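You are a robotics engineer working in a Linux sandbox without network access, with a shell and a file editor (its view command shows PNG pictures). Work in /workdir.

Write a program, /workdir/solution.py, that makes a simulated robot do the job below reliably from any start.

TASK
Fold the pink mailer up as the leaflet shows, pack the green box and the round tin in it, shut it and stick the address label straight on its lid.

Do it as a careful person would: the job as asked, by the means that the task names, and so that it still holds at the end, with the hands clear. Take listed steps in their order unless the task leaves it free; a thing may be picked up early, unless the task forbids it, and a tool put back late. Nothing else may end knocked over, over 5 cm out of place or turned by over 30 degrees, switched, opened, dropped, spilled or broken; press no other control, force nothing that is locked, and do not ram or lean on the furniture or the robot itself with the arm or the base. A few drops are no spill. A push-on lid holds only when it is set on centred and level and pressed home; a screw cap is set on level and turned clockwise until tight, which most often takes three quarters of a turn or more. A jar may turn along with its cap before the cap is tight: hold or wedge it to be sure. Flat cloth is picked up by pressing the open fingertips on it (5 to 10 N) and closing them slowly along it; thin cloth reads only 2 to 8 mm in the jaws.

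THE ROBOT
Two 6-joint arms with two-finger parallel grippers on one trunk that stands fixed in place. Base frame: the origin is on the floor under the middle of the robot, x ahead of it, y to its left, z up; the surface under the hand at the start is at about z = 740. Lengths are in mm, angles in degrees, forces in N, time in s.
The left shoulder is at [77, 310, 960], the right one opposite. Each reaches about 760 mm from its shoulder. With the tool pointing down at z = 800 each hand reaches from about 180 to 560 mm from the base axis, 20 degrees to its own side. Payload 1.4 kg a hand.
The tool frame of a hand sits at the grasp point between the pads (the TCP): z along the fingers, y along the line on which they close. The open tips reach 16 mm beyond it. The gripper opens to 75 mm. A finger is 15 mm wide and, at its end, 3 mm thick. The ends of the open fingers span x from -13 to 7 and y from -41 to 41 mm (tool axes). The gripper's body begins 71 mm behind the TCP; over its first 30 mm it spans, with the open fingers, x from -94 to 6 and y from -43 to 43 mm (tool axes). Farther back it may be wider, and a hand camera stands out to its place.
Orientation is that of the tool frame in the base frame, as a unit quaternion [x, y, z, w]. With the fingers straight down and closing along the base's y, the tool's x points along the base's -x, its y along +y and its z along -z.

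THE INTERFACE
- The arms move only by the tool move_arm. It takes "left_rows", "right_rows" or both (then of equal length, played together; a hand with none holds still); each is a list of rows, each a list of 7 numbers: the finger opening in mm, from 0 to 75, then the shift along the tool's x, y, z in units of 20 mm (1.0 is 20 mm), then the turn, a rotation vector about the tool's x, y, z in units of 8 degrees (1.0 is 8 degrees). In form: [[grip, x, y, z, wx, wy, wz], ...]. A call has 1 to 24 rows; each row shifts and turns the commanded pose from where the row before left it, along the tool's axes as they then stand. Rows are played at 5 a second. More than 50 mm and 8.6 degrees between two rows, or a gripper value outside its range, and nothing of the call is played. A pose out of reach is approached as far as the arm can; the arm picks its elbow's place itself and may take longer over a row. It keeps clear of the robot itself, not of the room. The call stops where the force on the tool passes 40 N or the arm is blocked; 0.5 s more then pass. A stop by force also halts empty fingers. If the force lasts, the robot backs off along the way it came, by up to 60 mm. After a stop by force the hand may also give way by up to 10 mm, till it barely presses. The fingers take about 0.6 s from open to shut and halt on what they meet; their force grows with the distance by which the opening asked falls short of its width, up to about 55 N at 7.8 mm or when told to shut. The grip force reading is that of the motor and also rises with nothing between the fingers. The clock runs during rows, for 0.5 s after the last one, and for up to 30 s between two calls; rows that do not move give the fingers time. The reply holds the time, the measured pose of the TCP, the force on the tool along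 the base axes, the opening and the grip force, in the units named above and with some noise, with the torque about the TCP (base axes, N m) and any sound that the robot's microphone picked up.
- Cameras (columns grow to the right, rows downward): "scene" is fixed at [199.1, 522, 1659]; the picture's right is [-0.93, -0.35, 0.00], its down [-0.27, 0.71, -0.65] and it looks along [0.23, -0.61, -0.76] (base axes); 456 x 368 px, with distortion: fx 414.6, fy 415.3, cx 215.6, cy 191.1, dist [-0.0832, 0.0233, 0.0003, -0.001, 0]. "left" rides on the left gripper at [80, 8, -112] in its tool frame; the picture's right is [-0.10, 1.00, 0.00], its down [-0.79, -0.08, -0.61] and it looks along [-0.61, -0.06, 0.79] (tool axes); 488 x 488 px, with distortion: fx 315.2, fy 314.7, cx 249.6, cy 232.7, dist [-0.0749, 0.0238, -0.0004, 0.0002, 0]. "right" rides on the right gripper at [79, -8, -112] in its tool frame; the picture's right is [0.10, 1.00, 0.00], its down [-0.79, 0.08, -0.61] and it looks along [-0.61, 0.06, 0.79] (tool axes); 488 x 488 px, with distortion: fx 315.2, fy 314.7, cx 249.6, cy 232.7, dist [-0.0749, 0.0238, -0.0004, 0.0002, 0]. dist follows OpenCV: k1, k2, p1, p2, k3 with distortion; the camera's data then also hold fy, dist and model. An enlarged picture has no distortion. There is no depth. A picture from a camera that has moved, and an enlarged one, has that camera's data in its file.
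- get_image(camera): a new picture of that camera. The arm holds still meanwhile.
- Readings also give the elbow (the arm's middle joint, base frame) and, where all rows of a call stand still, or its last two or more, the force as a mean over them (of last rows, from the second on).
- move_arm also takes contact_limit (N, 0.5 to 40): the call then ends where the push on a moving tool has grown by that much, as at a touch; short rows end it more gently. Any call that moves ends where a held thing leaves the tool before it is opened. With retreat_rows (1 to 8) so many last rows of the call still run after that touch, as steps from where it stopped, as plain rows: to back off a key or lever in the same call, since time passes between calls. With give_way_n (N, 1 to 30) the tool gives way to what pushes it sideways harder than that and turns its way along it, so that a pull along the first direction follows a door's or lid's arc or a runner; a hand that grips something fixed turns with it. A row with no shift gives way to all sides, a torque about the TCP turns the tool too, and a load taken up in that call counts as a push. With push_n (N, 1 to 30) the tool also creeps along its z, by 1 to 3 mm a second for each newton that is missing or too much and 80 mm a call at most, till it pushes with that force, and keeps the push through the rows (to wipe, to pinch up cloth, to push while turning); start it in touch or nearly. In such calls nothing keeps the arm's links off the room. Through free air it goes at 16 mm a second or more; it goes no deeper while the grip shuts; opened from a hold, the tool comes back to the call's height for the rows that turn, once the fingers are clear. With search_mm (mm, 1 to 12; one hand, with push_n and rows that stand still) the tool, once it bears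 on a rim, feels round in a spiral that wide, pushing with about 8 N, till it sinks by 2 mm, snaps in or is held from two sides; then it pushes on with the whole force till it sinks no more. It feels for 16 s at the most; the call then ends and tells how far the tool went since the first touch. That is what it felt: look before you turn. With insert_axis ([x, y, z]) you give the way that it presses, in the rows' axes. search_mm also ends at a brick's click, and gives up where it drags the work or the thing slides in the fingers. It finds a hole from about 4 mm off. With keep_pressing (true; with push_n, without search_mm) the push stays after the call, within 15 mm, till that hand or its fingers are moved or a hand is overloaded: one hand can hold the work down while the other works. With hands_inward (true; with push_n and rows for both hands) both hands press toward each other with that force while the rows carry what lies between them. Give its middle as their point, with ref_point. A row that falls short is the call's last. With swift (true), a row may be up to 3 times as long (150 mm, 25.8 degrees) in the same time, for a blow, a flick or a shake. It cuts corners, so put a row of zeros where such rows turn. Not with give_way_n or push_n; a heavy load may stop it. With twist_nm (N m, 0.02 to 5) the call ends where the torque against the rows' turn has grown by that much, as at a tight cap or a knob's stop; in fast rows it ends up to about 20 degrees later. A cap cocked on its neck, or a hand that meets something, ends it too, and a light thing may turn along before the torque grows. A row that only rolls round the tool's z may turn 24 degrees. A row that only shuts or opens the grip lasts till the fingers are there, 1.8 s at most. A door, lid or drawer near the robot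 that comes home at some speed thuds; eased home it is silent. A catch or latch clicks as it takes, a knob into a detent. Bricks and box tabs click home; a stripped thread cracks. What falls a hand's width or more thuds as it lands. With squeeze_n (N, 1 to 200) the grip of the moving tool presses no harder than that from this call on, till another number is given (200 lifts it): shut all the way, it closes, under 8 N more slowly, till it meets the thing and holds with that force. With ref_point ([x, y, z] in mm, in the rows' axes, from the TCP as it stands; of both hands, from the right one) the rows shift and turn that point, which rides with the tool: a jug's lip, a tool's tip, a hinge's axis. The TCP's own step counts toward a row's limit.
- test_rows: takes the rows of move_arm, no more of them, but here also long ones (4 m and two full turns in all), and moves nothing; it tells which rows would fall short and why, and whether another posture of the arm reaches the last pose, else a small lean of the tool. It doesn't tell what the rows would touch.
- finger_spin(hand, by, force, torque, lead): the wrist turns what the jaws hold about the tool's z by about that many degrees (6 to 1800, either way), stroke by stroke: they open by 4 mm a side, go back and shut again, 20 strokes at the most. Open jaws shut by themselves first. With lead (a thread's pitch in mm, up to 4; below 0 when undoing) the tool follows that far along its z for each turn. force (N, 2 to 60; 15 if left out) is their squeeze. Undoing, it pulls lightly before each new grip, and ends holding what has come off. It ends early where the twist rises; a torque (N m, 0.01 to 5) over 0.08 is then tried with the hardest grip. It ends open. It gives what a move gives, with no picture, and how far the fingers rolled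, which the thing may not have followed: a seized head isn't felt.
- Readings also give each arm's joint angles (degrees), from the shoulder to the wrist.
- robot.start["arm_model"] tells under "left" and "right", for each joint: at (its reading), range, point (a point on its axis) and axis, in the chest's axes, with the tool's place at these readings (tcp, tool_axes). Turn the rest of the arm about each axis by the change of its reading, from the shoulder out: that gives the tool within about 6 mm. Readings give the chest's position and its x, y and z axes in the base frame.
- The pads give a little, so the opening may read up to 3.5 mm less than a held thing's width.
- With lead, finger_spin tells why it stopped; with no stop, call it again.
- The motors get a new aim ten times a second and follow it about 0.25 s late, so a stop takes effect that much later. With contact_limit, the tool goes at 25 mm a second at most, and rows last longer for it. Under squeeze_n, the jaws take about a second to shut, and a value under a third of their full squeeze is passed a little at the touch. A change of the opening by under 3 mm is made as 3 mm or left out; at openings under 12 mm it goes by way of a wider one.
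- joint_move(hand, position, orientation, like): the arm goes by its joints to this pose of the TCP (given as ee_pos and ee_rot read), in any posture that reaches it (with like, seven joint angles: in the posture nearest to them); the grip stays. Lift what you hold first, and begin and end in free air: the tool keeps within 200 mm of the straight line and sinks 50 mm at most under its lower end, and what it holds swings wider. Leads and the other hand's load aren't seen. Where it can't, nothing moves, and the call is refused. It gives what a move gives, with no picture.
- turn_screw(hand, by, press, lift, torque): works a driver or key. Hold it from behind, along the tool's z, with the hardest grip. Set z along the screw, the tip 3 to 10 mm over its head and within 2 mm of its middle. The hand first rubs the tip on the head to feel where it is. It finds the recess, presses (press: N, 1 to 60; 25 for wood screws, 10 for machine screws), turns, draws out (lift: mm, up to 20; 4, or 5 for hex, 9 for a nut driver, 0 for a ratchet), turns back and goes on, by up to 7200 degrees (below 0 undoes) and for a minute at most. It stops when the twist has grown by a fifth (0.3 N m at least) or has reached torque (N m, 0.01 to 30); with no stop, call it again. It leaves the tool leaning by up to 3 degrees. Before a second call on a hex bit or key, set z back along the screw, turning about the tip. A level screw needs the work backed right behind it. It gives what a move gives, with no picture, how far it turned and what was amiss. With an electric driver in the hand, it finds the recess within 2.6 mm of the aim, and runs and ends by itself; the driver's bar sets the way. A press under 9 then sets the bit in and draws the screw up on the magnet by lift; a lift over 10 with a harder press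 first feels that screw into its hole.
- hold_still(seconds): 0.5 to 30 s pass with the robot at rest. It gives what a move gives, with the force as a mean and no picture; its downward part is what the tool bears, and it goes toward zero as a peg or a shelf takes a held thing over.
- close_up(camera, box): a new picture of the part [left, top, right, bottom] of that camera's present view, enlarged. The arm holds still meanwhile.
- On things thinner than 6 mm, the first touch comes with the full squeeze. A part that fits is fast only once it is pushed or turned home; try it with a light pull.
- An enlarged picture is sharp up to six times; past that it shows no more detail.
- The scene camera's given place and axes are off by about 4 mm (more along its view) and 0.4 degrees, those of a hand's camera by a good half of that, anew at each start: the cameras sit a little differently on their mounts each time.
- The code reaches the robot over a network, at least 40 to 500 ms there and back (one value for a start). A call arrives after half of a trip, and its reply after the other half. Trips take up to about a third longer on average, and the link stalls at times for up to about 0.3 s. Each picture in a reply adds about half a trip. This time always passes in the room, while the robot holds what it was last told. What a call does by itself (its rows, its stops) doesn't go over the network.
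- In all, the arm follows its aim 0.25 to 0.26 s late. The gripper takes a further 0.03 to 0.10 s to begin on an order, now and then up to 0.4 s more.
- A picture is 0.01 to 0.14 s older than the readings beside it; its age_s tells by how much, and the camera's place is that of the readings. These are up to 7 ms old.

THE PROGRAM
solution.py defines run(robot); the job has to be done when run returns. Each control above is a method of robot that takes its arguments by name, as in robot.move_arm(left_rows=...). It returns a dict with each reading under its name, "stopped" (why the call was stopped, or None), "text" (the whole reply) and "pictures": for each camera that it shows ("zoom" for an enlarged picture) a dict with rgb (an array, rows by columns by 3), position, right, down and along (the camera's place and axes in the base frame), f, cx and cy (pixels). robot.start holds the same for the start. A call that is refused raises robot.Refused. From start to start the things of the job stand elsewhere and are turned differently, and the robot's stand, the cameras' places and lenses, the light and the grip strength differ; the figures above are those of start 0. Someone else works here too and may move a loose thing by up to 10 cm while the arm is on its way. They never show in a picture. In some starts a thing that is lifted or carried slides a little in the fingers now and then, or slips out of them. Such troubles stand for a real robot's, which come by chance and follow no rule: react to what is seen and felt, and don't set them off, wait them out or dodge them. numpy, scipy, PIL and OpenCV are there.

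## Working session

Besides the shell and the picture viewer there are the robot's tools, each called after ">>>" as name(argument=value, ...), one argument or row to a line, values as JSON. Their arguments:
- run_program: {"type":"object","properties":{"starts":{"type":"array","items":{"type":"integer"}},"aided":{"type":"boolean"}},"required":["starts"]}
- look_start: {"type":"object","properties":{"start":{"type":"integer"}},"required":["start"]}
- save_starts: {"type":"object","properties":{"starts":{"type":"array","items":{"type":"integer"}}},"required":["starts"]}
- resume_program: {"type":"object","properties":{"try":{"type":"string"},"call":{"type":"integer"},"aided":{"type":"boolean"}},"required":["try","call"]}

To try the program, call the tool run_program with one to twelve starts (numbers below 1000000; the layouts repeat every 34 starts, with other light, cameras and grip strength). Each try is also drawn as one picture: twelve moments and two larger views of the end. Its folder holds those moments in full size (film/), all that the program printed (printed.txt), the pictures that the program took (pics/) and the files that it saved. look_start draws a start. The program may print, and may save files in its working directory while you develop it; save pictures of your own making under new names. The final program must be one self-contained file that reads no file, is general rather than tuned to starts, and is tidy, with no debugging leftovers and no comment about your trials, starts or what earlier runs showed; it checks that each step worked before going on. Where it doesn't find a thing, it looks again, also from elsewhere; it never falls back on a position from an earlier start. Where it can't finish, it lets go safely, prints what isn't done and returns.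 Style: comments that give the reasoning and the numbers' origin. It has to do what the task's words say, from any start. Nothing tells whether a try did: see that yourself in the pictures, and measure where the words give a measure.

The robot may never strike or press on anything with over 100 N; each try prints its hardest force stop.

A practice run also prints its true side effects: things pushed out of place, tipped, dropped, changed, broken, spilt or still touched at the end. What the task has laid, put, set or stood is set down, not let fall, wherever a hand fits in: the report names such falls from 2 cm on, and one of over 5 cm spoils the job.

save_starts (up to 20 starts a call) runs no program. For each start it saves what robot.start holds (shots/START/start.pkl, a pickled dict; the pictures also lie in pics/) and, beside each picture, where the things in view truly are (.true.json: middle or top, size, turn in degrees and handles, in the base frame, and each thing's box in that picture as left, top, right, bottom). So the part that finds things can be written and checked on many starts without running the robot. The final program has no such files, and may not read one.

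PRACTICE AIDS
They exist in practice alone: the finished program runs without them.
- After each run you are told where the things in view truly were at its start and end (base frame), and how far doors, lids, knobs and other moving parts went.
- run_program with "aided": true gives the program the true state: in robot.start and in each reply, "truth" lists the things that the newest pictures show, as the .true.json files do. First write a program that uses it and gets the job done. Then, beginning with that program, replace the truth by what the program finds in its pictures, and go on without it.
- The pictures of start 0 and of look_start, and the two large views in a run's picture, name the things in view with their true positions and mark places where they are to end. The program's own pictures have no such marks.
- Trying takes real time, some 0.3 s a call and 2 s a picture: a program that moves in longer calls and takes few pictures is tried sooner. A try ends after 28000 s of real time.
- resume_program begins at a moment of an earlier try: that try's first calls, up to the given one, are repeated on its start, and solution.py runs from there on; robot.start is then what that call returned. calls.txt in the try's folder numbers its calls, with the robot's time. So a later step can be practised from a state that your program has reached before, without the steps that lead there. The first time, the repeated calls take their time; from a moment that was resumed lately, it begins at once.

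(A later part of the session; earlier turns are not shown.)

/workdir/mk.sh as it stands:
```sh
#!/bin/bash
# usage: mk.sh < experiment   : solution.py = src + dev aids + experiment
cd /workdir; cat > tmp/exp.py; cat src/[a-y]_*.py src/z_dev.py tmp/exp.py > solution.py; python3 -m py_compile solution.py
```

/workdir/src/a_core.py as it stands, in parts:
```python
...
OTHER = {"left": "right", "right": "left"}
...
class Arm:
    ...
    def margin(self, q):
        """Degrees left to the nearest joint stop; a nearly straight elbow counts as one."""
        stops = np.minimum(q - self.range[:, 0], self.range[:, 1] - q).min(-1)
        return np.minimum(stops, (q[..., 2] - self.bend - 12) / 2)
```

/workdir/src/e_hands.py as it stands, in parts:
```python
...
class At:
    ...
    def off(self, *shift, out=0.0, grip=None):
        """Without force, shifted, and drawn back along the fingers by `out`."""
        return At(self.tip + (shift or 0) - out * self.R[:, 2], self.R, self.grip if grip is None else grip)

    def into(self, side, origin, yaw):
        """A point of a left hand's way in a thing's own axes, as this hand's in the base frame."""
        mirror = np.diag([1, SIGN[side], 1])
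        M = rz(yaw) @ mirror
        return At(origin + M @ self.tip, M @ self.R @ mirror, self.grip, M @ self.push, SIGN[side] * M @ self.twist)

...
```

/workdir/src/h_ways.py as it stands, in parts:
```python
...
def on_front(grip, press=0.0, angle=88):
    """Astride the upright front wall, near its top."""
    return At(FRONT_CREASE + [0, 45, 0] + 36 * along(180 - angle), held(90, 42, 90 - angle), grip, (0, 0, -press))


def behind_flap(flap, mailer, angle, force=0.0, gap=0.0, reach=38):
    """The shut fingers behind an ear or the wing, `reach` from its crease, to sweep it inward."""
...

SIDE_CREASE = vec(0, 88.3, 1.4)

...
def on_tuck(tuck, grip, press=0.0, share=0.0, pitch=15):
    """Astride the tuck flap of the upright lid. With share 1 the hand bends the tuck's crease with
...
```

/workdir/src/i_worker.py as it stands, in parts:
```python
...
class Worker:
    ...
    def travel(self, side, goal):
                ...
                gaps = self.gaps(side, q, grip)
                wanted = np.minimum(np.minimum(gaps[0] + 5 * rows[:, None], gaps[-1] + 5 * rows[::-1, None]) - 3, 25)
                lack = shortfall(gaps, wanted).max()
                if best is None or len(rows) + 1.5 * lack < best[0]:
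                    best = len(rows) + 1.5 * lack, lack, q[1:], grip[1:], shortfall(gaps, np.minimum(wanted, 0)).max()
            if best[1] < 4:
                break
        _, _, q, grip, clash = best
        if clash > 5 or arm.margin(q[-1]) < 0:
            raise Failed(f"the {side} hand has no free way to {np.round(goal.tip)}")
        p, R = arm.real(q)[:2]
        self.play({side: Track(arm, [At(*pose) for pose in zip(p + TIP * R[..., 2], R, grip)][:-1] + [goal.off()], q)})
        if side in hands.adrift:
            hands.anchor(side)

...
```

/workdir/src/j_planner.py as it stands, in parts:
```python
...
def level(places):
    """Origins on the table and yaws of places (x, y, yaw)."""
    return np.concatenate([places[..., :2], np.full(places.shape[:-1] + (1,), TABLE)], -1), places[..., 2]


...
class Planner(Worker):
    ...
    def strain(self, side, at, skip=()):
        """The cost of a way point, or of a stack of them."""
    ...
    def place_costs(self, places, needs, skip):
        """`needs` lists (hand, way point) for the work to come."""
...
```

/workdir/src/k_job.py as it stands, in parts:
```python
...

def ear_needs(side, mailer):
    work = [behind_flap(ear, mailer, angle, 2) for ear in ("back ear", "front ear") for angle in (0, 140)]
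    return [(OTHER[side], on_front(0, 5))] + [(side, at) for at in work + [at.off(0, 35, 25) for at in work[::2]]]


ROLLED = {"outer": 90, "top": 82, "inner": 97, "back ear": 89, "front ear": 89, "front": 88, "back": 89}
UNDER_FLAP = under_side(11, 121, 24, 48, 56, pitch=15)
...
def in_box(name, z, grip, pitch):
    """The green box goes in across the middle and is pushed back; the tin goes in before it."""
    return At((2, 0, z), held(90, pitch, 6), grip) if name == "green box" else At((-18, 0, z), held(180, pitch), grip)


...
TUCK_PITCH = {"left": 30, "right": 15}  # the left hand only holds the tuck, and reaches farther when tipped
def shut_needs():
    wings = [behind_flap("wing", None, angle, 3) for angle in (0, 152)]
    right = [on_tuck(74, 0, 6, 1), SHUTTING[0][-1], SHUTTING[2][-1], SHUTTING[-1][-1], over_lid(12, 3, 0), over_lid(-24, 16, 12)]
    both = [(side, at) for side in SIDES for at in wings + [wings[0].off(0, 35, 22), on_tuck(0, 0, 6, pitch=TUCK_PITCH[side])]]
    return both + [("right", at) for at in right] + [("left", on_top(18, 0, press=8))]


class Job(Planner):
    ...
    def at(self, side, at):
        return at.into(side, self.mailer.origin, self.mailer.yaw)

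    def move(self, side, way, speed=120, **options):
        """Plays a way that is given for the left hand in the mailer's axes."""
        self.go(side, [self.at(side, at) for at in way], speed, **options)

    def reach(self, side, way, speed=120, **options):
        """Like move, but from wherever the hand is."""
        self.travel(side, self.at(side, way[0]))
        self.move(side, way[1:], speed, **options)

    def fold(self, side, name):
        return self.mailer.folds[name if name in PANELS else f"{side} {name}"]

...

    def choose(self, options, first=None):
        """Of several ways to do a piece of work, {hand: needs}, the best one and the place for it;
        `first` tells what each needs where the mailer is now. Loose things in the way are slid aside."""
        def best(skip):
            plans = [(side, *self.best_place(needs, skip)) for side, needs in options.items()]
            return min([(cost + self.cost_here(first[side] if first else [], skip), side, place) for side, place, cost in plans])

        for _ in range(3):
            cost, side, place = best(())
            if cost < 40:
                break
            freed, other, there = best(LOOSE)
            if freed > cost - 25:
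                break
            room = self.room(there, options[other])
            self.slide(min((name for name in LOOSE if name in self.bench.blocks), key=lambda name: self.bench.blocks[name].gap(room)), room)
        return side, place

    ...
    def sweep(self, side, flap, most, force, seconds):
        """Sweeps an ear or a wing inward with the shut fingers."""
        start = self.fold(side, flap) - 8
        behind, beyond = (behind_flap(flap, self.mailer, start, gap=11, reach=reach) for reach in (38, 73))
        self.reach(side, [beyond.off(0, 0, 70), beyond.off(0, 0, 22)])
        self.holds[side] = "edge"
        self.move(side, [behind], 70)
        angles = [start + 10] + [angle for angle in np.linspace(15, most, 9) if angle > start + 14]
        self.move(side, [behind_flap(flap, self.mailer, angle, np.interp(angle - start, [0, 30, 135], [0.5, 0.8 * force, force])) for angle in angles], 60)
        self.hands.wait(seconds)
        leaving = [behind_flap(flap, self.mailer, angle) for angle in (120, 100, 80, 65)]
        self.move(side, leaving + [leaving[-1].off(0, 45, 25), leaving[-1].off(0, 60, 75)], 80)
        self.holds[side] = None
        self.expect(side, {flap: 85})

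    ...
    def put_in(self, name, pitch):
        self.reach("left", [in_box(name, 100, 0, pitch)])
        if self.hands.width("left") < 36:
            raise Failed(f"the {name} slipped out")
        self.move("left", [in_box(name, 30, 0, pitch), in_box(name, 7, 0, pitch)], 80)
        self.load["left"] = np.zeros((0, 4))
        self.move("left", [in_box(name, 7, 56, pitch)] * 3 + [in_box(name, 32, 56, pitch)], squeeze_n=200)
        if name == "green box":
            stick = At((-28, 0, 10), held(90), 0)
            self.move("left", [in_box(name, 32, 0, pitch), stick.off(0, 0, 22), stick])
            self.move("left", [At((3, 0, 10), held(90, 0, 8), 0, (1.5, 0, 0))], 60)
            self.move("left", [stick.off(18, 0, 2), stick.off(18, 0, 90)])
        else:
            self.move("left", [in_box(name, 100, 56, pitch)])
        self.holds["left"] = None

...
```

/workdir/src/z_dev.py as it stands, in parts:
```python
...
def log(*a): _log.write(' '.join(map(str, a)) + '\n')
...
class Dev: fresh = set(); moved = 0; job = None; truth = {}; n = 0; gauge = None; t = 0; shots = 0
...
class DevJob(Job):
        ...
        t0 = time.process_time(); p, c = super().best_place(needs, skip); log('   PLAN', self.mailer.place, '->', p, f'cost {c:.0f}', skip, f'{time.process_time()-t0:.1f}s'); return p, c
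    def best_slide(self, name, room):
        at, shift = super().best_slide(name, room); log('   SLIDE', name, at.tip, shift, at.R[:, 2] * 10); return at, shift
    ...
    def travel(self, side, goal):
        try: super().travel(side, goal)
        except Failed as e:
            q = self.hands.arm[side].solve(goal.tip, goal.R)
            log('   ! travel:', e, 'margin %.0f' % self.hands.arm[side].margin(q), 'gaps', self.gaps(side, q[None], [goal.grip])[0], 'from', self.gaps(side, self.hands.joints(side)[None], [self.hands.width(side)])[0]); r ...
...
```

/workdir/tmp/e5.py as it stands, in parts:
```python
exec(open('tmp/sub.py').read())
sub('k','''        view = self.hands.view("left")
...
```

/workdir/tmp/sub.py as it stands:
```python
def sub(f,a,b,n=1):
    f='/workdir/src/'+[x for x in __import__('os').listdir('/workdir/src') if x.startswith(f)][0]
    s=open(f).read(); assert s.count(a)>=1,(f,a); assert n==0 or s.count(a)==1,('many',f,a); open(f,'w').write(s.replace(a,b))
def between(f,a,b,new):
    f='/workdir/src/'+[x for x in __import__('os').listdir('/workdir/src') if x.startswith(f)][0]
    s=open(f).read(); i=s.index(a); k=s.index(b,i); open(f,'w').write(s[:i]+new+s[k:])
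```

```bash
cd /workdir && cat > tmp/e6.py <<'EOF'
exec(open('tmp/sub.py').read())
sub('k','self.reach("left", [in_box(name, 100, 0, pitch)])','self.travel("left", self.at("left", in_box(name, 100, 0, pitch)))')
sub('z',"    def best_slide(self, name, room):","""    def choose(self, options, first=None):
        side, place = super().choose(options, first); c = self.place_costs(place[None], options[side], ())[0]
        if c > 20: log('   CHOSE', Dev.k, side, place, f'cost {c:.0f}', [(k, s[0], round(float(x))) for k, (s, at) in enumerate(options[side]) for x in [self.strain(s, at.into(s, *level(place)))] if x > 8])
        return side, place
    def best_slide(self, name, room):""")
EOF
python3 tmp/e6.py && echo "def run(robot): dev_run(robot, tries=3)" | ./mk.sh && cat > tmp/dryall.sh <<'EOF'
#!/bin/bash
cd /workdir; printf '%s\n' "$@" | xargs -P2 -I{} sh -c 'python3 tmp/fake.py {} > tmp/dry/out{}.txt 2>&1'
for n in "$@"; do grep -a 'PRINT\|! travel\|CHOSE\|Error' tmp/dry/$n/log.txt | awk '!s[$0]++' | head -5 | cut -c1-170 | sed "s/^ */$n: /; s/ \+/ /g"; done; echo "ended: $(for n in "$@"; do grep -ac '=== END' tmp/dry/$n/log.txt; done | grep -c 1) of $#"
EOF
tmp/dryall.sh $(seq 0 33)
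```

```text
2: CHOSE 0 left [ 350. -104.5 0. ] cost 153 [(3, 'l', 36)]
9: CHOSE 0 left [350. -12. -5.] cost 179 [(0, 'r', 48), (3, 'l', 53)]
9: ! travel: the left hand has no free way to [488. 136. 924.] margin -1 gaps [159.2 138.8 109.8 160.5 50.1] from [172. 102.3 44. 269.7 121.1]
9: PRINT folding the left wing in: the left hand has no free way to [488. 136. 924.]
9: ! travel: the left hand has no free way to [488. 136. 924.] margin -1 gaps [159.2 138.8 110. 160.5 50.1] from [172. 102.4 45.1 271. 122.2]
9: ! travel: the left hand has no free way to [488. 136. 924.] margin -1 gaps [159.2 138.8 110. 160.5 50.1] from [172. 102.4 45.9 271.9 122.9]
10: CHOSE 2 right [438. 0. -16.] cost 27 []
10: ! travel: the right hand has no free way to [ 407. -157. 832.] margin -6 gaps [ 88.6 158. 267.5 42.5 33.9] from [171.8 92.8 132.1 203.2 179.8]
10: PRINT folding the left ears in: the right hand has no free way to [ 407. -157. 832.]
10: ! travel: the right hand has no free way to [ 407. -157. 832.] margin -6 gaps [ 88.6 158. 268.7 42.5 33.9] from [156.2 170.8 318. 81.4 108.9]
10: PRINT FAILED folding the left ears in
12: CHOSE 0 left [ 350. -103. -7.] cost 28 []
15: CHOSE 0 left [402. 104.5 35. ] cost 60 [(3, 'l', 27)]
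15: CHOSE 4 left [362. 8. -5.] cost 118 [(5, 'r', 13)]
15: CHOSE 5 left [358. 20. -5.] cost 120 [(5, 'r', 37), (11, 'r', 11)]
19: CHOSE 0 left [390. 87. 35.] cost 42 [(3, 'l', 10)]
19: ! travel: the left hand has no free way to [488. 136. 924.] margin -1 gaps [159.2 139.1 109.8 158.3 50.1] from [172.2 102.2 43.9 267.6 121.1]
19: PRINT folding the left wing in: the left hand has no free way to [488. 136. 924.]
19: ! travel: the left hand has no free way to [488. 136. 924.] margin -1 gaps [159.2 139.1 110. 158.3 50.1] from [172.2 102.3 45. 268.7 122.2]
19: ! travel: the left hand has no free way to [488. 136. 924.] margin -1 gaps [159.2 139.1 110. 158.3 50.1] from [172.2 102.3 45.8 269.4 122.9]
25: ! travel: the left hand has no free way to [488. 136. 924.] margin -1 gaps [159.2 138.8 109.8 170.8 50.1] from [172. 102.2 44. 282.7 121.1]
25: PRINT folding the left wing in: the left hand has no free way to [488. 136. 924.]
25: ! travel: the left hand has no free way to [488. 136. 924.] margin -1 gaps [159.2 138.8 110. 170.8 50.1] from [172. 102.3 45.1 284. 122.2]
25: ! travel: the left hand has no free way to [488. 136. 924.] margin -1 gaps [159.2 138.8 110. 170.8 50.1] from [172. 102.3 45.9 285. 122.9]
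25: PRINT FAILED folding the left wing in
27: CHOSE 0 left [382. 100.5 35. ] cost 134 [(3, 'l', 59)]
27: CHOSE 4 left [372. -8. -9.] cost 169 [(4, 'r', 23), (5, 'r', 16)]
27: CHOSE 5 left [372. 25.5 -9. ] cost 82 [(4, 'r', 23), (5, 'r', 57)]
30: CHOSE 0 left [ 350. -112.5 0. ] cost 39 [(3, 'l', 35)]
31: CHOSE 0 left [390. 83. 32.] cost 38 [(3, 'l', 21)]
32: ! travel: the left hand has no free way to [488. 140. 924.] margin -2 gaps [159.2 138.6 109.8 176.7 50.1] from [172.1 101.7 44.5 290.1 121. ]
32: PRINT folding the left wing in: the left hand has no free way to [488. 140. 924.]
32: ! travel: the left hand has no free way to [488. 140. 924.] margin -2 gaps [159.2 138.6 109.9 176.7 50.1] from [172.1 101.9 45.6 291.2 122.2]
32: ! travel: the left hand has no free way to [488. 140. 924.] margin -2 gaps [159.2 138.6 109.9 176.7 50.1] from [172.1 101.9 46.4 292. 122.9]
32: PRINT FAILED folding the left wing in
33: CHOSE 0 left [358. -9.5 -3. ] cost 141 [(3, 'l', 26)]
ended: 29 of 34
```

```bash
cd /workdir && cat > tmp/e7.py <<'EOF'
exec(open('tmp/sub.py').read())
sub('i','if clash > 5 or arm.margin(q[-1]) < 0:','if clash > 5 or arm.margin(q[-1]) < -8:')
sub('h','''SIDE_CREASE = vec''','''def way_behind(flap, mailer, angle):
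    """The way in along the flap's back; an ear's leads down past the side flap."""
    beyond = behind_flap(flap, mailer, angle - 8, gap=11, reach=73)
    return [beyond.off(0, 0, z) for z in ((15, 5) if flap == "wing" else (65, 22))] + [behind_flap(flap, mailer, angle - 8, gap=11)]


SIDE_CREASE = vec''')
between('k','''        start = self.fold(side, flap) - 8''','''        self.move(side, [behind_flap(flap, self.mailer, angle, np.interp''','''        start = self.fold(side, flap)
        way = way_behind(flap, self.mailer, start)
        self.reach(side, way[:2])
        self.holds[side] = "edge"
        self.move(side, way[2:], 70)
        angles = [start + 2] + [angle for angle in np.linspace(15, most, 9) if angle > start + 6]
''')
sub('k','leaving + [leaving[-1].off(0, 45, 25), leaving[-1].off(0, 60, 75)]','leaving + [leaving[-1].off(0, 45, 25), leaving[-1].off(0, 60, 35 if flap == "wing" else 75)]')
between('k','def ear_needs','ROLLED =','''def ear_needs(side, mailer):
    work = [at for ear in ("back ear", "front ear") for at in way_behind(ear, mailer, 0)[1:] + [behind_flap(ear, mailer, 140, 2)]]
    return [(OTHER[side], on_front(0, 5))] + [(side, at) for at in work]


''')
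sub('k','''    wings = [behind_flap("wing", None, angle, 3) for angle in (0, 152)]
''','''    wings = way_behind("wing", None, 0)[1:] + [behind_flap("wing", None, 152, 3)]
''')
sub('k','wings + [wings[0].off(0, 35, 22), on_tuck(0, 0, 6, pitch=TUCK_PITCH[side])]','wings + [on_tuck(0, 0, 6, pitch=TUCK_PITCH[side])]')
EOF
python3 tmp/e7.py && echo "def run(robot): dev_run(robot, tries=3)" | ./mk.sh && tmp/dryall.sh 9 10 25 32 | grep -v CHOSE
```

```text
ended: 4 of 4
```

>>> run_program(
  starts=[240,247,248,253,257,265,268,271,264,269,243,252],
  aided=true,
)

```text
start 240: the program ran to its end; ended at 361 s after 245 calls; force stops 0; side effects: none; picture: runs/101_start240/film.png
truly, at the start (base frame, mm): pink mailer middle [346.0, 55.0, 741.0], turned -87.0 degrees; green box middle [425.0, 330.0, 749.0], turned 131.0 degrees; pink mailer inside top [350.0, 55.0, 743.0], turned -87.0 degrees; round tin middle [609.0, 404.0, 748.0], turned -163.0 degrees; address label middle [477.0, -170.0, 815.0], turned -73.0 degrees; pink mailer right front ear middle [270.0, -57.0, 741.0], turned to -0.0 degrees (shut 90.0, open 0.0); pink mailer left inner wall middle [338.0, 236.0, 741.0], turned to 0.0 degrees (shut 90.0, open 0.0); pink mailer left wall top middle [339.0, 205.0, 741.0], turned to 0.0 degrees (shut 90.0, open 0.0); pink mailer right outer wall middle [352.0, -63.0, 741.0], turned to -0.0 degrees (shut 90.0, open 0.0); pink mailer front wall middle [264.0, 51.0, 741.0], turned to 0.0 degrees (shut 90.0, open 0.0); pink mailer left outer wall middle [341.0, 172.0, 741.0], turned to -0.0 degrees (shut 90.0, open 0.0); pink mailer right wall top middle [353.0, -95.0, 741.0], turned to 0.0 degrees (shut 90.0, open 0.0); pink mailer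 left front ear middle [260.0, 160.0, 741.0], turned to -0.0 degrees (shut 90.0, open 0.0); pink mailer right inner wall middle [355.0, -127.0, 741.0], turned to 0.0 degrees (shut 90.0, open 0.0); pink mailer left back ear middle [423.0, 167.0, 741.0], turned to 0.0 degrees (shut 90.0, open 0.0); pink mailer right back ear middle [433.0, -50.0, 741.0], turned to 0.0 degrees (shut 90.0, open 0.0)
truly, at the end (base frame, mm): pink mailer middle [348.0, 81.0, 741.0], turned -102.0 degrees; green box middle [425.0, 330.0, 749.0], turned 131.0 degrees; pink mailer inside top [352.0, 80.0, 743.0], turned -102.0 degrees; round tin middle [609.0, 404.0, 748.0], turned -163.0 degrees; address label middle [477.0, -170.0, 815.0], turned -73.0 degrees; pink mailer right inner wall middle [312.0, -97.0, 742.0], turned to 0.3 degrees (shut 90.0, open 0.0); pink mailer right wall top middle [318.0, -66.0, 742.0], turned to -0.2 degrees (shut 90.0, open 0.0); pink mailer right front ear middle [258.0, -5.0, 768.0], turned to -41.7 degrees (shut 90.0, open 0.0); pink mailer right lid wing middle [420.0, -34.0, 845.0], turned to -1.4 degrees (shut 90.0, open 0.0); pink mailer left front ear middle [335.0, 174.0, 770.0], turned to 81.5 degrees (shut 90.0, open 0.0); pink mailer left lid wing middle [456.0, 159.0, 847.0], turned to 10.1 degrees (shut 90.0, open 0.0); pink mailer right outer wall middle [325.0, -34.0, 742.0], turned to 0.3 degrees (shut 90.0, open 0.0); pink mailer right back ear middle [372.0, -10.0, 776.0], turned to 91.0 degrees (shut 90.0, open 0.0); pink mailer front wall middle [294.0, 92.0, 770.0], turned to 87.4 degrees (shut 90.0, open 0.0); pink mailer tuck flap middle [466.0, 57.0, 918.0], turned to 1.2 degrees (shut 90.0, open 0.0); pink mailer left back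 ear middle [406.0, 158.0, 776.0], turned to 85.2 degrees (shut 90.0, open 0.0)
truly, parts that move: pink mailer right front ear turns from 90 (shut) to 0 (open) degrees: -0 at the start, -75 to 2.6 on the way, -41.7 at the end; pink mailer left inner wall turns from 90 (shut) to 0 (open) degrees: 0 at the start, 0 to 0 on the way, -0 at the end; pink mailer left wall top turns from 90 (shut) to 0 (open) degrees: 0 at the start, 0 to 0 on the way, -0 at the end; pink mailer right outer wall turns from 90 (shut) to 0 (open) degrees: -0 at the start, -2.1 to 8.4 on the way, 0.3 at the end; pink mailer front wall turns from 90 (shut) to 0 (open) degrees: 0 at the start, 0 to 160 on the way, 87.4 at the end; pink mailer left outer wall turns from 90 (shut) to 0 (open) degrees: -0 at the start, -0.7 to 0.9 on the way, 0.2 at the end; pink mailer right wall top turns from 90 (shut) to 0 (open) degrees: 0 at the start, -0.2 to 1.3 on the way, -0.2 at the end; pink mailer left front ear turns from 90 (shut) to 0 (open) degrees: -0 at the start, -75 to 155.1 on the way, 81.5 at the end
raising the front wall: stopped in row 11 (right hand): the arm was blocked (hand on something outside); the commanded pose is now the measured one
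folding the right ears in: out of reach, approached as far as the arm can: row 1 (row 1: the arm would meet the robot's body; short by 10.0 mm and 0.0 degrees)
folding the right ears in: out of reach, approached as far as the arm can: row 1 (row 1: the arm would meet the robot's body; short by 6.0 mm and 0.0 degrees)
folding the right ears in: out of reach, approached as far as the arm can: row 2 (row 2: the arm would meet the robot's body; short by 22.0 mm and 0.0 degrees)
FAILED folding the right ears in

start 247: the program ran to its end; ended at 321 s after 203 calls; force stops 0; side effects: none; picture: runs/101_start247/film.png
truly, at the start (base frame, mm): pink mailer middle [269.0, 58.0, 741.0], turned -79.0 degrees; green box middle [513.0, 304.0, 749.0], turned -47.0 degrees; pink mailer inside top [273.0, 58.0, 743.0], turned -79.0 degrees; round tin middle [415.0, 272.0, 748.0], turned 115.0 degrees; address label middle [431.0, -188.0, 815.0], turned -107.0 degrees; pink mailer right outer wall middle [292.0, -58.0, 741.0], turned to -0.0 degrees (shut 90.0, open 0.0); pink mailer right wall top middle [298.0, -89.0, 741.0], turned to 0.0 degrees (shut 90.0, open 0.0); pink mailer right front ear middle [210.0, -65.0, 741.0], turned to -0.0 degrees (shut 90.0, open 0.0); pink mailer right inner wall middle [304.0, -120.0, 741.0], turned to 0.0 degrees (shut 90.0, open 0.0); pink mailer right back ear middle [370.0, -33.0, 741.0], turned to 0.0 degrees (shut 90.0, open 0.0); pink mailer front wall middle [188.0, 42.0, 741.0], turned to 0.0 degrees (shut 90.0, open 0.0); pink mailer back wall middle [350.0, 74.0, 741.0], turned to -0.0 degrees (shut 90.0, open 0.0); pink mailer left back ear middle [328.0, 180.0, 741.0], turned to 0.0 degrees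 (shut 90.0, open 0.0); pink mailer left inner wall middle [234.0, 236.0, 741.0], turned to 0.0 degrees (shut 90.0, open 0.0); pink mailer left wall top middle [240.0, 205.0, 741.0], turned to 0.0 degrees (shut 90.0, open 0.0); pink mailer left outer wall middle [246.0, 173.0, 741.0], turned to -0.0 degrees (shut 90.0, open 0.0)
truly, at the end (base frame, mm): pink mailer middle [400.0, 6.0, 741.0], turned -124.0 degrees; green box middle [513.0, 304.0, 749.0], turned -47.0 degrees; pink mailer inside top [404.0, 3.0, 743.0], turned -124.0 degrees; round tin middle [418.0, 272.0, 748.0], turned 120.0 degrees; address label middle [431.0, -188.0, 815.0], turned -107.0 degrees; pink mailer right back ear middle [395.0, -121.0, 766.0], turned to -1.3 degrees (shut 90.0, open 0.0); pink mailer right lid wing middle [428.0, -131.0, 843.0], turned to 7.4 degrees (shut 90.0, open 0.0); pink mailer right outer wall middle [335.0, -92.0, 742.0], turned to 0.1 degrees (shut 90.0, open 0.0); pink mailer right wall top middle [317.0, -119.0, 742.0], turned to -0.1 degrees (shut 90.0, open 0.0); pink mailer right front ear middle [287.0, -42.0, 771.0], turned to -42.2 degrees (shut 90.0, open 0.0); pink mailer right inner wall middle [299.0, -145.0, 742.0], turned to -0.0 degrees (shut 90.0, open 0.0); pink mailer back wall middle [455.0, -31.0, 768.0], turned to 65.0 degrees (shut 90.0, open 0.0); pink mailer lid middle [485.0, -51.0, 841.0], turned to -1.3 degrees (shut 90.0, open 0.0); pink mailer front wall middle [358.0, 34.0, 770.0], turned to 95.6 degrees (shut 90.0, open 0.0); label feeder middle [472.0, -201.0, 777.0], turned -107.0 degrees; pink mailer tuck flap middle [513.0, -70.0, 911.0], turned to 0.8 degrees (shut 90.0, open 0.0)
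truly, parts that move: pink mailer right outer wall turns from 90 (shut) to 0 (open) degrees: -0 at the start, -0.4 to 1.4 on the way, 0.1 at the end; pink mailer right wall top turns from 90 (shut) to 0 (open) degrees: 0 at the start, -0.1 to 0 on the way, -0.1 at the end; pink mailer right front ear turns from 90 (shut) to 0 (open) degrees: -0 at the start, -75.5 to 0.3 on the way, -42.2 at the end; pink mailer right inner wall turns from 90 (shut) to 0 (open) degrees: 0 at the start, 0 to 0 on the way, -0 at the end; pink mailer right back ear turns from 90 (shut) to 0 (open) degrees: 0 at the start, -6.7 to 0 on the way, -1.3 at the end; pink mailer front wall turns from 90 (shut) to 0 (open) degrees: 0 at the start, 0 to 160.1 on the way, 95.6 at the end; pink mailer back wall turns from 90 (shut) to 0 (open) degrees: -0 at the start, -0 to 86.7 on the way, 65 at the end; pink mailer left back ear turns from 90 (shut) to 0 (open) degrees: 0 at the start, -6.8 to 14.6 on the way, -1 at the end
raising the front wall: stopped in row 11 (right hand): the arm was blocked (hand on something outside); the commanded pose is now the measured one
FAILED raising the front wall

start 248: the program ran to its end; ended at 338 s after 200 calls; force stops 0; side effects: none; picture: runs/101_start248/film.png
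truly, at the start (base frame, mm): pink mailer middle [318.0, -14.0, 741.0], turned -61.0 degrees; green box middle [331.0, 224.0, 749.0], turned 104.0 degrees; pink mailer inside top [322.0, -13.0, 743.0], turned -61.0 degrees; round tin middle [469.0, 269.0, 748.0], turned 65.0 degrees; address label middle [389.0, -299.0, 815.0], turned -103.0 degrees; pink mailer right front ear middle [299.0, -149.0, 741.0], turned to -0.0 degrees (shut 90.0, open 0.0); pink mailer right outer wall middle [375.0, -118.0, 741.0], turned to -0.0 degrees (shut 90.0, open 0.0); pink mailer front wall middle [246.0, -54.0, 741.0], turned to 0.0 degrees (shut 90.0, open 0.0); pink mailer right wall top middle [390.0, -146.0, 741.0], turned to 0.0 degrees (shut 90.0, open 0.0); green lead middle [235.0, 428.0, 743.0]; green plug middle [255.0, 561.0, 747.0], turned -9.0 degrees; green plug middle [215.0, 561.0, 747.0], turned -12.0 degrees; blue plug middle [295.0, 551.0, 747.0], turned -174.0 degrees; pink mailer right inner wall middle [405.0, -174.0, 741.0], turned to 0.0 degrees (shut 90.0, open 0.0); blue lead middle [315.0, 428.0, 743.0]; pink mailer right back ear middle [442.0, -71.0, 741.0], turned to 0.0 degrees (shut 90.0, open 0.0)
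truly, at the end (base frame, mm): pink mailer middle [390.0, -32.0, 741.0], turned -51.0 degrees; green box middle [331.0, 224.0, 749.0], turned 104.0 degrees; pink mailer inside top [393.0, -30.0, 743.0], turned -51.0 degrees; address label middle [389.0, -299.0, 815.0], turned -103.0 degrees; label feeder middle [430.0, -309.0, 777.0], turned -103.0 degrees; pink mailer left lid wing middle [395.0, 97.0, 848.0], turned to 6.0 degrees (shut 90.0, open 0.0); pink mailer tuck flap middle [475.0, 35.0, 922.0], turned to 1.4 degrees (shut 90.0, open 0.0); pink mailer right front ear middle [394.0, -168.0, 746.0], turned to 1.0 degrees (shut 90.0, open 0.0); pink mailer right inner wall middle [503.0, -174.0, 742.0], turned to 0.4 degrees (shut 90.0, open 0.0); pink mailer right wall top middle [484.0, -149.0, 742.0], turned to -0.3 degrees (shut 90.0, open 0.0); pink mailer lid middle [458.0, 22.0, 847.0], turned to -0.2 degrees (shut 90.0, open 0.0); pink mailer right outer wall middle [463.0, -124.0, 742.0], turned to 0.1 degrees (shut 90.0, open 0.0); pink mailer left back ear middle [371.0, 92.0, 768.0], turned to -1.5 degrees (shut 90.0, open 0.0); pink mailer right lid wing middle [519.0, -55.0, 848.0], turned to 0.2 degrees (shut 90.0, open 0.0); pink mailer right back ear middle [507.0, -78.0, 768.0], turned to -0.9 degrees (shut 90.0, open 0.0); pink mailer left wall top middle [297.0, 85.0, 742.0], turned to -0.0 degrees (shut 90.0, open 0.0)
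truly, parts that move: pink mailer right front ear turns from 90 (shut) to 0 (open) degrees: -0 at the start, -0 to 6.8 on the way, 1 at the end; pink mailer right outer wall turns from 90 (shut) to 0 (open) degrees: -0 at the start, -4.5 to 7.4 on the way, 0.1 at the end; pink mailer front wall turns from 90 (shut) to 0 (open) degrees: 0 at the start, -0.2 to 8.3 on the way, 7.8 at the end; pink mailer right wall top turns from 90 (shut) to 0 (open) degrees: 0 at the start, -0.4 to 2.2 on the way, -0.3 at the end; pink mailer right inner wall turns from 90 (shut) to 0 (open) degrees: 0 at the start, 0 to 2.7 on the way, 0.4 at the end; pink mailer right back ear turns from 90 (shut) to 0 (open) degrees: 0 at the start, -9.5 to 12.6 on the way, -0.9 at the end; pink mailer left inner wall turns from 90 (shut) to 0 (open) degrees: 0 at the start, 0 to 0 on the way, -0 at the end; pink mailer left back ear turns from 90 (shut) to 0 (open) degrees: 0 at the start, -1.5 to 0 on the way, -1.5 at the end
raising the front wall: stopped in row 11 (left hand): the arm was blocked (hand on something outside); the commanded pose is now the measured one
raising the front wall: stopped in row 11 (left hand): the arm was blocked (hand on something outside); the commanded pose is now the measured one
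raising the front wall: stopped in row 11 (left hand): the arm was blocked (hand on something outside); the commanded pose is now the measured one
FAILED raising the front wall

start 253: the program ran to its end; ended at 260 s after 157 calls; force stops 0; side effects: none; picture: runs/101_start253/film.png
truly, at the start (base frame, mm): pink mailer middle [292.0, 85.0, 741.0], turned -99.0 degrees; green box middle [476.0, 333.0, 749.0], turned 50.0 degrees; pink mailer inside top [296.0, 84.0, 743.0], turned -99.0 degrees; round tin middle [327.0, 390.0, 748.0], turned 110.0 degrees; address label middle [400.0, -173.0, 815.0], turned -104.0 degrees; pink mailer right outer wall middle [274.0, -31.0, 741.0], turned to -0.0 degrees (shut 90.0, open 0.0); pink mailer right wall top middle [268.0, -63.0, 741.0], turned to 0.0 degrees (shut 90.0, open 0.0); pink mailer left inner wall middle [321.0, 264.0, 741.0], turned to 0.0 degrees (shut 90.0, open 0.0); pink mailer left wall top middle [316.0, 233.0, 741.0], turned to 0.0 degrees (shut 90.0, open 0.0); pink mailer right inner wall middle [263.0, -95.0, 741.0], turned to 0.0 degrees (shut 90.0, open 0.0); pink mailer left outer wall middle [311.0, 201.0, 741.0], turned to -0.0 degrees (shut 90.0, open 0.0); pink mailer right front ear middle [194.0, -10.0, 741.0], turned to -0.0 degrees (shut 90.0, open 0.0); pink mailer right back ear middle [356.0, -35.0, 741.0], turned to 0.0 degrees (shut 90.0, open 0.0); pink mailer left front ear middle [229.0, 205.0, 741.0], turned to -0.0 degrees (shut 90.0, open 0.0); pink mailer left back ear middle [390.0, 179.0, 741.0], turned to 0.0 degrees (shut 90.0, open 0.0); pink mailer front wall middle [210.0, 98.0, 741.0], turned to 0.0 degrees (shut 90.0, open 0.0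)
truly, at the end (base frame, mm): pink mailer middle [389.0, 101.0, 741.0], turned -74.0 degrees; green box middle [476.0, 333.0, 749.0], turned 50.0 degrees; pink mailer inside top [392.0, 102.0, 743.0], turned -74.0 degrees; round tin middle [327.0, 390.0, 748.0], turned 110.0 degrees; address label middle [400.0, -173.0, 815.0], turned -104.0 degrees; pink mailer left lid wing middle [453.0, 220.0, 844.0], turned to 9.1 degrees (shut 90.0, open 0.0); label feeder middle [441.0, -183.0, 777.0], turned -104.0 degrees; pink mailer right inner wall middle [438.0, -74.0, 742.0], turned to -0.1 degrees (shut 90.0, open 0.0); pink mailer right wall top middle [429.0, -44.0, 742.0], turned to 0.1 degrees (shut 90.0, open 0.0); pink mailer tuck flap middle [508.0, 134.0, 916.0], turned to 1.2 degrees (shut 90.0, open 0.0); pink mailer left back ear middle [423.0, 223.0, 766.0], turned to -0.0 degrees (shut 90.0, open 0.0); pink mailer right lid wing middle [510.0, 33.0, 843.0], turned to -1.2 degrees (shut 90.0, open 0.0); pink mailer lid middle [483.0, 127.0, 843.0], turned to 5.8 degrees (shut 90.0, open 0.0); pink mailer right outer wall middle [420.0, -13.0, 742.0], turned to 0.0 degrees (shut 90.0, open 0.0); pink mailer left wall top middle [348.0, 245.0, 742.0], turned to 0.0 degrees (shut 90.0, open 0.0); pink mailer right front ear middle [339.0, -26.0, 742.0], turned to 1.0 degrees (shut 90.0, open 0.0)
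truly, parts that move: pink mailer right outer wall turns from 90 (shut) to 0 (open) degrees: -0 at the start, -0.4 to 8.3 on the way, 0 at the end; pink mailer right wall top turns from 90 (shut) to 0 (open) degrees: 0 at the start, 0 to 1.3 on the way, 0.1 at the end; pink mailer left inner wall turns from 90 (shut) to 0 (open) degrees: 0 at the start, 0 to 0 on the way, 0 at the end; pink mailer left wall top turns from 90 (shut) to 0 (open) degrees: 0 at the start, 0 to 0.1 on the way, 0 at the end; pink mailer right inner wall turns from 90 (shut) to 0 (open) degrees: 0 at the start, -0.1 to 1.4 on the way, -0.1 at the end; pink mailer left outer wall turns from 90 (shut) to 0 (open) degrees: -0 at the start, -0.4 to 1 on the way, -0 at the end; pink mailer right front ear turns from 90 (shut) to 0 (open) degrees: -0 at the start, -0 to 7.7 on the way, 1 at the end; pink mailer right back ear turns from 90 (shut) to 0 (open) degrees: 0 at the start, -0.7 to 14.2 on the way, -0.5 at the end
raising the back wall: out of reach, approached as far as the arm can: row 17 (row 17: the arm would meet the robot's body; short by 11.0 mm and 10.0 degrees)
raising the front wall: row 1 steps farther than a row can; nothing moved
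raising the front wall: the lid is not in the jaws
FAILED raising the front wall

start 257: the program ran to its end; ended at 98 s after 89 calls; force stops 0; side effects: none; picture: runs/101_start257/film.png
truly, at the start (base frame, mm): pink mailer middle [223.0, 42.0, 741.0], turned -68.0 degrees; green box middle [405.0, 283.0, 749.0], turned 177.0 degrees; pink mailer inside top [227.0, 43.0, 743.0], turned -68.0 degrees; round tin middle [439.0, 359.0, 748.0], turned 42.0 degrees; address label middle [433.0, -193.0, 815.0], turned -108.0 degrees; pink mailer right outer wall middle [267.0, -67.0, 741.0], turned to -0.0 degrees (shut 90.0, open 0.0); pink mailer right wall top middle [279.0, -97.0, 741.0], turned to 0.0 degrees (shut 90.0, open 0.0); pink mailer left lid wing middle [341.0, 194.0, 741.0], turned to 0.0 degrees (shut 90.0, open 0.0); pink mailer right inner wall middle [290.0, -127.0, 741.0], turned to 0.0 degrees (shut 90.0, open 0.0); pink mailer right back ear middle [339.0, -29.0, 741.0], turned to 0.0 degrees (shut 90.0, open 0.0); pink mailer right front ear middle [187.0, -89.0, 741.0], turned to -0.0 degrees (shut 90.0, open 0.0); pink mailer left back ear middle [259.0, 173.0, 741.0], turned to 0.0 degrees (shut 90.0, open 0.0); pink mailer back wall middle [301.0, 73.0, 741.0], turned to -0.0 degrees (shut 90.0, open 0.0); pink mailer lid middle [376.0, 102.0, 741.0], turned to -0.0 degrees (shut 90.0, open 0.0); pink mailer front wall middle [147.0, 12.0, 741.0], turned to 0.0 degrees (shut 90.0, open 0.0); pink mailer right lid wing middle [413.0, 11.0, 741.0], turned to 0.0 degrees (shut 90.0, open 0.0)
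truly, at the end (base frame, mm): pink mailer middle [225.0, 41.0, 742.0], turned -68.0 degrees; green box middle [405.0, 283.0, 749.0], turned 177.0 degrees; pink mailer inside top [229.0, 43.0, 743.0], turned -68.0 degrees; round tin middle [439.0, 359.0, 748.0], turned 42.0 degrees; address label middle [433.0, -193.0, 815.0], turned -108.0 degrees; pink mailer right inner wall middle [292.0, -127.0, 742.0], turned to -0.0 degrees (shut 90.0, open 0.0); pink mailer right wall top middle [281.0, -98.0, 742.0], turned to -0.0 degrees (shut 90.0, open 0.0); pink mailer right front ear middle [189.0, -90.0, 742.0], turned to 0.0 degrees (shut 90.0, open 0.0); pink mailer right outer wall middle [269.0, -68.0, 742.0], turned to -0.0 degrees (shut 90.0, open 0.0); pink mailer left wall top middle [169.0, 181.0, 742.0], turned to -0.0 degrees (shut 90.0, open 0.0); pink mailer left outer wall middle [181.0, 151.0, 742.0], turned to 0.0 degrees (shut 90.0, open 0.0); pink mailer left inner wall middle [158.0, 210.0, 742.0], turned to -0.0 degrees (shut 90.0, open 0.0); pink mailer left back ear middle [261.0, 173.0, 742.0], turned to 0.0 degrees (shut 90.0, open 0.0); pink mailer right back ear middle [341.0, -29.0, 742.0], turned to 0.0 degrees (shut 90.0, open 0.0); pink mailer left lid wing middle [342.0, 194.0, 742.0], turned to -0.0 degrees (shut 90.0, open 0.0); label feeder middle [474.0, -207.0, 777.0], turned -108.0 degrees
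truly, parts that move: pink mailer right outer wall turns from 90 (shut) to 0 (open) degrees: -0 at the start, -0 to -0 on the way, -0 at the end; pink mailer right wall top turns from 90 (shut) to 0 (open) degrees: 0 at the start, 0 to 0 on the way, -0 at the end; pink mailer left lid wing turns from 90 (shut) to 0 (open) degrees: 0 at the start, 0 to 0 on the way, -0 at the end; pink mailer right inner wall turns from 90 (shut) to 0 (open) degrees: 0 at the start, 0 to 0 on the way, -0 at the end; pink mailer right back ear turns from 90 (shut) to 0 (open) degrees: 0 at the start, 0 to 0 on the way, 0 at the end; pink mailer right front ear turns from 90 (shut) to 0 (open) degrees: -0 at the start, -0 to -0 on the way, 0 at the end; pink mailer left back ear turns from 90 (shut) to 0 (open) degrees: 0 at the start, 0 to 0 on the way, 0 at the end; pink mailer back wall turns from 90 (shut) to 0 (open) degrees: -0 at the start, -0 to -0 on the way, 0 at the end
raising the back wall: out of reach, approached as far as the arm can: row 4 (row 4: the arm would meet the robot's body; short by 6.0 mm and 1.0 degrees)
raising the back wall: out of reach, approached as far as the arm can: row 4 (row 4: the arm would meet the robot's body; short by 7.0 mm and 1.0 degrees)
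raising the back wall: out of reach, approached as far as the arm can: row 5 (row 5: the arm would meet the robot's body; short by 7.0 mm and 1.0 degrees)
FAILED raising the back wall

start 265: the program ran to its end; ended at 423 s after 272 calls; force stops 0; side effects: none; picture: runs/101_start265/film.png
truly, at the start (base frame, mm): pink mailer middle [245.0, 31.0, 741.0], turned -70.0 degrees; green box middle [495.0, 322.0, 749.0], turned -170.0 degrees; pink mailer inside top [248.0, 33.0, 743.0], turned -70.0 degrees; round tin middle [565.0, 203.0, 748.0], turned -26.0 degrees; address label middle [394.0, -196.0, 815.0], turned -90.0 degrees; pink mailer right outer wall middle [285.0, -79.0, 741.0], turned to -0.0 degrees (shut 90.0, open 0.0); pink mailer right wall top middle [296.0, -109.0, 741.0], turned to 0.0 degrees (shut 90.0, open 0.0); pink mailer right front ear middle [206.0, -99.0, 741.0], turned to -0.0 degrees (shut 90.0, open 0.0); pink mailer right inner wall middle [307.0, -139.0, 741.0], turned to 0.0 degrees (shut 90.0, open 0.0); pink mailer right back ear middle [359.0, -42.0, 741.0], turned to 0.0 degrees (shut 90.0, open 0.0); blue lead middle [265.0, 528.0, 743.0]; green lead middle [185.0, 528.0, 743.0]; pink mailer front wall middle [167.0, 3.0, 741.0], turned to 0.0 degrees (shut 90.0, open 0.0); pink mailer back wall middle [323.0, 60.0, 741.0], turned to -0.0 degrees (shut 90.0, open 0.0); stylus stand middle [380.0, 560.0, 797.0], turned -90.0 degrees; earth block middle [380.0, 458.0, 760.0], turned -90.0 degrees
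truly, at the end (base frame, mm): pink mailer middle [368.0, 21.0, 742.0], turned -103.0 degrees; green box middle [496.0, 322.0, 749.0], turned -170.0 degrees; pink mailer inside top [372.0, 20.0, 743.0], turned -103.0 degrees; round tin middle [565.0, 203.0, 748.0], turned -26.0 degrees; address label middle [394.0, -196.0, 815.0], turned -90.0 degrees; pink mailer right inner wall middle [328.0, -156.0, 742.0], turned to 0.4 degrees (shut 90.0, open 0.0); pink mailer right wall top middle [335.0, -125.0, 742.0], turned to 0.3 degrees (shut 90.0, open 0.0); pink mailer right outer wall middle [342.0, -94.0, 742.0], turned to -0.1 degrees (shut 90.0, open 0.0); pink mailer right front ear middle [318.0, -55.0, 771.0], turned to 89.0 degrees (shut 90.0, open 0.0); label feeder middle [437.0, -196.0, 777.0], turned -90.0 degrees; pink mailer right back ear middle [388.0, -72.0, 775.0], turned to 86.7 degrees (shut 90.0, open 0.0); pink mailer right lid wing middle [433.0, -94.0, 847.0], turned to -0.2 degrees (shut 90.0, open 0.0); pink mailer left lid wing middle [472.0, 97.0, 849.0], turned to 13.7 degrees (shut 90.0, open 0.0); pink mailer left front ear middle [356.0, 119.0, 771.0], turned to 71.6 degrees (shut 90.0, open 0.0); pink mailer tuck flap middle [478.0, -4.0, 920.0], turned to 0.6 degrees (shut 90.0, open 0.0); pink mailer front wall middle [314.0, 34.0, 770.0], turned to 86.1 degrees (shut 90.0, open 0.0)
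truly, parts that move: pink mailer right outer wall turns from 90 (shut) to 0 (open) degrees: -0 at the start, -5.8 to 9.3 on the way, -0.1 at the end; pink mailer right wall top turns from 90 (shut) to 0 (open) degrees: 0 at the start, -0.4 to 2.6 on the way, 0.3 at the end; pink mailer right front ear turns from 90 (shut) to 0 (open) degrees: -0 at the start, -24 to 151.8 on the way, 89 at the end; pink mailer right inner wall turns from 90 (shut) to 0 (open) degrees: 0 at the start, 0 to 3.9 on the way, 0.4 at the end; pink mailer right back ear turns from 90 (shut) to 0 (open) degrees: 0 at the start, -9.1 to 147.7 on the way, 86.7 at the end; pink mailer front wall turns from 90 (shut) to 0 (open) degrees: 0 at the start, 0 to 145 on the way, 86.1 at the end; pink mailer back wall turns from 90 (shut) to 0 (open) degrees: -0 at the start, -0.5 to 85.4 on the way, 71.9 at the end; pink mailer left back ear turns from 90 (shut) to 0 (open) degrees: 0 at the start, -9.1 to 152 on the way, 89.1 at the end
bending the right flap: out of reach, approached as far as the arm can: row 2 (row 2: the arm would meet the robot's body; short by 17.0 mm and 0.0 degrees)
bending the right flap: out of reach, approached as far as the arm can: row 2 (row 2: the arm would meet the robot's body; short by 15.0 mm and 0.0 degrees)
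bending the right flap: out of reach, approached as far as the arm can: row 2 (row 2: the arm would meet the robot's body; short by 15.0 mm and 0.0 degrees)
FAILED bending the right flap

start 268: the program ran to its end; ended at 669 s after 442 calls; force stops 0; side effects: none; picture: runs/101_start268/film.png
truly, at the start (base frame, mm): pink mailer middle [350.0, -115.0, 741.0], turned -75.0 degrees; green box middle [278.0, 175.0, 749.0], turned -81.0 degrees; pink mailer inside top [354.0, -114.0, 743.0], turned -75.0 degrees; round tin middle [413.0, 131.0, 748.0], turned -110.0 degrees; address label middle [469.0, -290.0, 815.0], turned -118.0 degrees; pink mailer left inner wall middle [305.0, 61.0, 741.0], turned to 0.0 degrees (shut 90.0, open 0.0); pink mailer right outer wall middle [380.0, -228.0, 741.0], turned to -0.0 degrees (shut 90.0, open 0.0); pink mailer left wall top middle [313.0, 30.0, 741.0], turned to 0.0 degrees (shut 90.0, open 0.0); pink mailer right wall top middle [388.0, -260.0, 741.0], turned to 0.0 degrees (shut 90.0, open 0.0); pink mailer right back ear middle [457.0, -199.0, 741.0], turned to 0.0 degrees (shut 90.0, open 0.0); pink mailer left outer wall middle [321.0, -1.0, 741.0], turned to -0.0 degrees (shut 90.0, open 0.0); pink mailer right front ear middle [299.0, -240.0, 741.0], turned to -0.0 degrees (shut 90.0, open 0.0); pink mailer left front ear middle [244.0, -30.0, 741.0], turned to -0.0 degrees (shut 90.0, open 0.0); pink mailer back wall middle [431.0, -94.0, 741.0], turned to -0.0 degrees (shut 90.0, open 0.0); pink mailer right inner wall middle [396.0, -290.0, 741.0], turned to 0.0 degrees (shut 90.0, open 0.0); pink mailer front wall middle [270.0, -136.0, 741.0], turned to 0.0 degrees (shut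 90.0, open 0.0)
truly, at the end (base frame, mm): address label middle [293.0, -15.0, 799.0], turned -95.0 degrees; pink mailer left wall top middle [305.0, 71.0, 800.0], turned to 80.2 degrees (shut 90.0, open 0.0); pink mailer right wall top middle [290.0, -98.0, 800.0], turned to 81.4 degrees (shut 90.0, open 0.0); pink mailer right outer wall middle [290.0, -102.0, 771.0], turned to 89.6 degrees (shut 90.0, open 0.0); pink mailer left lid wing middle [305.0, 63.0, 776.0], turned to 89.7 degrees (shut 90.0, open 0.0); pink mailer left outer wall middle [306.0, 75.0, 771.0], turned to 89.6 degrees (shut 90.0, open 0.0); pink mailer left inner wall middle [305.0, 68.0, 772.0], turned to 99.0 degrees (shut 90.0, open 0.0); pink mailer right inner wall middle [291.0, -95.0, 772.0], turned to 97.8 degrees (shut 90.0, open 0.0); label feeder middle [507.0, -310.0, 777.0], turned -118.0 degrees; pink mailer lid middle [298.0, -13.0, 797.0], turned to 91.1 degrees (shut 90.0, open 0.0); pink mailer back wall middle [351.0, -18.0, 771.0], turned to 91.3 degrees (shut 90.0, open 0.0); pink mailer tuck flap middle [247.0, -9.0, 769.0], turned to 88.4 degrees (shut 90.0, open 0.0); pink mailer front wall middle [244.0, -9.0, 770.0], turned to 89.1 degrees (shut 90.0, open 0.0); earth block middle [430.0, 358.0, 760.0], turned -90.0 degrees; blue lead middle [315.0, 428.0, 743.0]; mailer leaflet middle [736.0, 21.0, 873.0], turned -92.0 degrees
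truly, parts that move: pink mailer left inner wall turns from 90 (shut) to 0 (open) degrees: 0 at the start, -2.2 to 110.3 on the way, 99 at the end; pink mailer right outer wall turns from 90 (shut) to 0 (open) degrees: -0 at the start, -3.6 to 90.5 on the way, 89.6 at the end; pink mailer left wall top turns from 90 (shut) to 0 (open) degrees: 0 at the start, 0 to 99.2 on the way, 80.2 at the end; pink mailer right wall top turns from 90 (shut) to 0 (open) degrees: 0 at the start, -0.4 to 96.5 on the way, 81.4 at the end; pink mailer right back ear turns from 90 (shut) to 0 (open) degrees: 0 at the start, -8.7 to 135.1 on the way, 89.5 at the end; pink mailer left outer wall turns from 90 (shut) to 0 (open) degrees: -0 at the start, -0.1 to 90.4 on the way, 89.6 at the end; pink mailer right front ear turns from 90 (shut) to 0 (open) degrees: -0 at the start, -17 to 151.4 on the way, 89.5 at the end; pink mailer left front ear turns from 90 (shut) to 0 (open) degrees: -0 at the start, -17 to 154.3 on the way, 89.5 at the end
raising the front wall: out of reach, approached as far as the arm can: row 7 (row 7: the arm would meet the robot's body; short by 4.0 mm and 1.0 degrees)

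start 271: the program ran to its end; ended at 300 s after 222 calls; force stops 0; side effects: none; picture: runs/101_start271/film.png
truly, at the start (base frame, mm): pink mailer middle [314.0, 83.0, 741.0], turned -76.0 degrees; green box middle [545.0, 356.0, 749.0], turned 40.0 degrees; pink mailer inside top [318.0, 83.0, 743.0], turned -76.0 degrees; round tin middle [432.0, 307.0, 748.0], turned 48.0 degrees; address label middle [468.0, -134.0, 815.0], turned -117.0 degrees; pink mailer right front ear middle [261.0, -43.0, 741.0], turned to -0.0 degrees (shut 90.0, open 0.0); pink mailer right outer wall middle [343.0, -32.0, 741.0], turned to -0.0 degrees (shut 90.0, open 0.0); pink mailer right wall top middle [350.0, -63.0, 741.0], turned to 0.0 degrees (shut 90.0, open 0.0); pink mailer right inner wall middle [358.0, -94.0, 741.0], turned to 0.0 degrees (shut 90.0, open 0.0); pink mailer front wall middle [234.0, 63.0, 741.0], turned to 0.0 degrees (shut 90.0, open 0.0); pink mailer right back ear middle [420.0, -3.0, 741.0], turned to 0.0 degrees (shut 90.0, open 0.0); pink mailer left inner wall middle [271.0, 259.0, 741.0], turned to 0.0 degrees (shut 90.0, open 0.0); pink mailer left wall top middle [278.0, 228.0, 741.0], turned to 0.0 degrees (shut 90.0, open 0.0); pink mailer back wall middle [395.0, 103.0, 741.0], turned to -0.0 degrees (shut 90.0, open 0.0); pink mailer left outer wall middle [286.0, 197.0, 741.0], turned to -0.0 degrees (shut 90.0, open 0.0); pink mailer left back ear middle [367.0, 208.0, 741.0], turned to 0.0 degrees (shut 90.0, open 0.0)
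truly, at the end (base frame, mm): pink mailer middle [412.0, 27.0, 741.0], turned -121.0 degrees; green box middle [545.0, 356.0, 749.0], turned 40.0 degrees; pink mailer inside top [416.0, 25.0, 743.0], turned -121.0 degrees; round tin middle [433.0, 308.0, 749.0], turned 48.0 degrees; address label middle [468.0, -134.0, 815.0], turned -117.0 degrees; pink mailer right inner wall middle [318.0, -129.0, 743.0], turned to 0.3 degrees (shut 90.0, open 0.0); pink mailer right lid wing middle [438.0, -103.0, 847.0], turned to 0.4 degrees (shut 90.0, open 0.0); pink mailer right wall top middle [335.0, -102.0, 742.0], turned to -0.4 degrees (shut 90.0, open 0.0); pink mailer right back ear middle [410.0, -99.0, 767.0], turned to -1.5 degrees (shut 90.0, open 0.0); pink mailer right outer wall middle [352.0, -74.0, 742.0], turned to 0.7 degrees (shut 90.0, open 0.0); pink mailer tuck flap middle [510.0, -32.0, 920.0], turned to 0.8 degrees (shut 90.0, open 0.0); pink mailer left lid wing middle [537.0, 66.0, 848.0], turned to 8.2 degrees (shut 90.0, open 0.0); pink mailer right front ear middle [287.0, -24.0, 747.0], turned to 1.1 degrees (shut 90.0, open 0.0); pink mailer left front ear middle [399.0, 162.0, 746.0], turned to 0.1 degrees (shut 90.0, open 0.0); pink mailer front wall middle [342.0, 69.0, 746.0], turned to 9.9 degrees (shut 90.0, open 0.0); pink mailer lid middle [489.0, -19.0, 846.0], turned to -0.3 degrees (shut 90.0, open 0.0)
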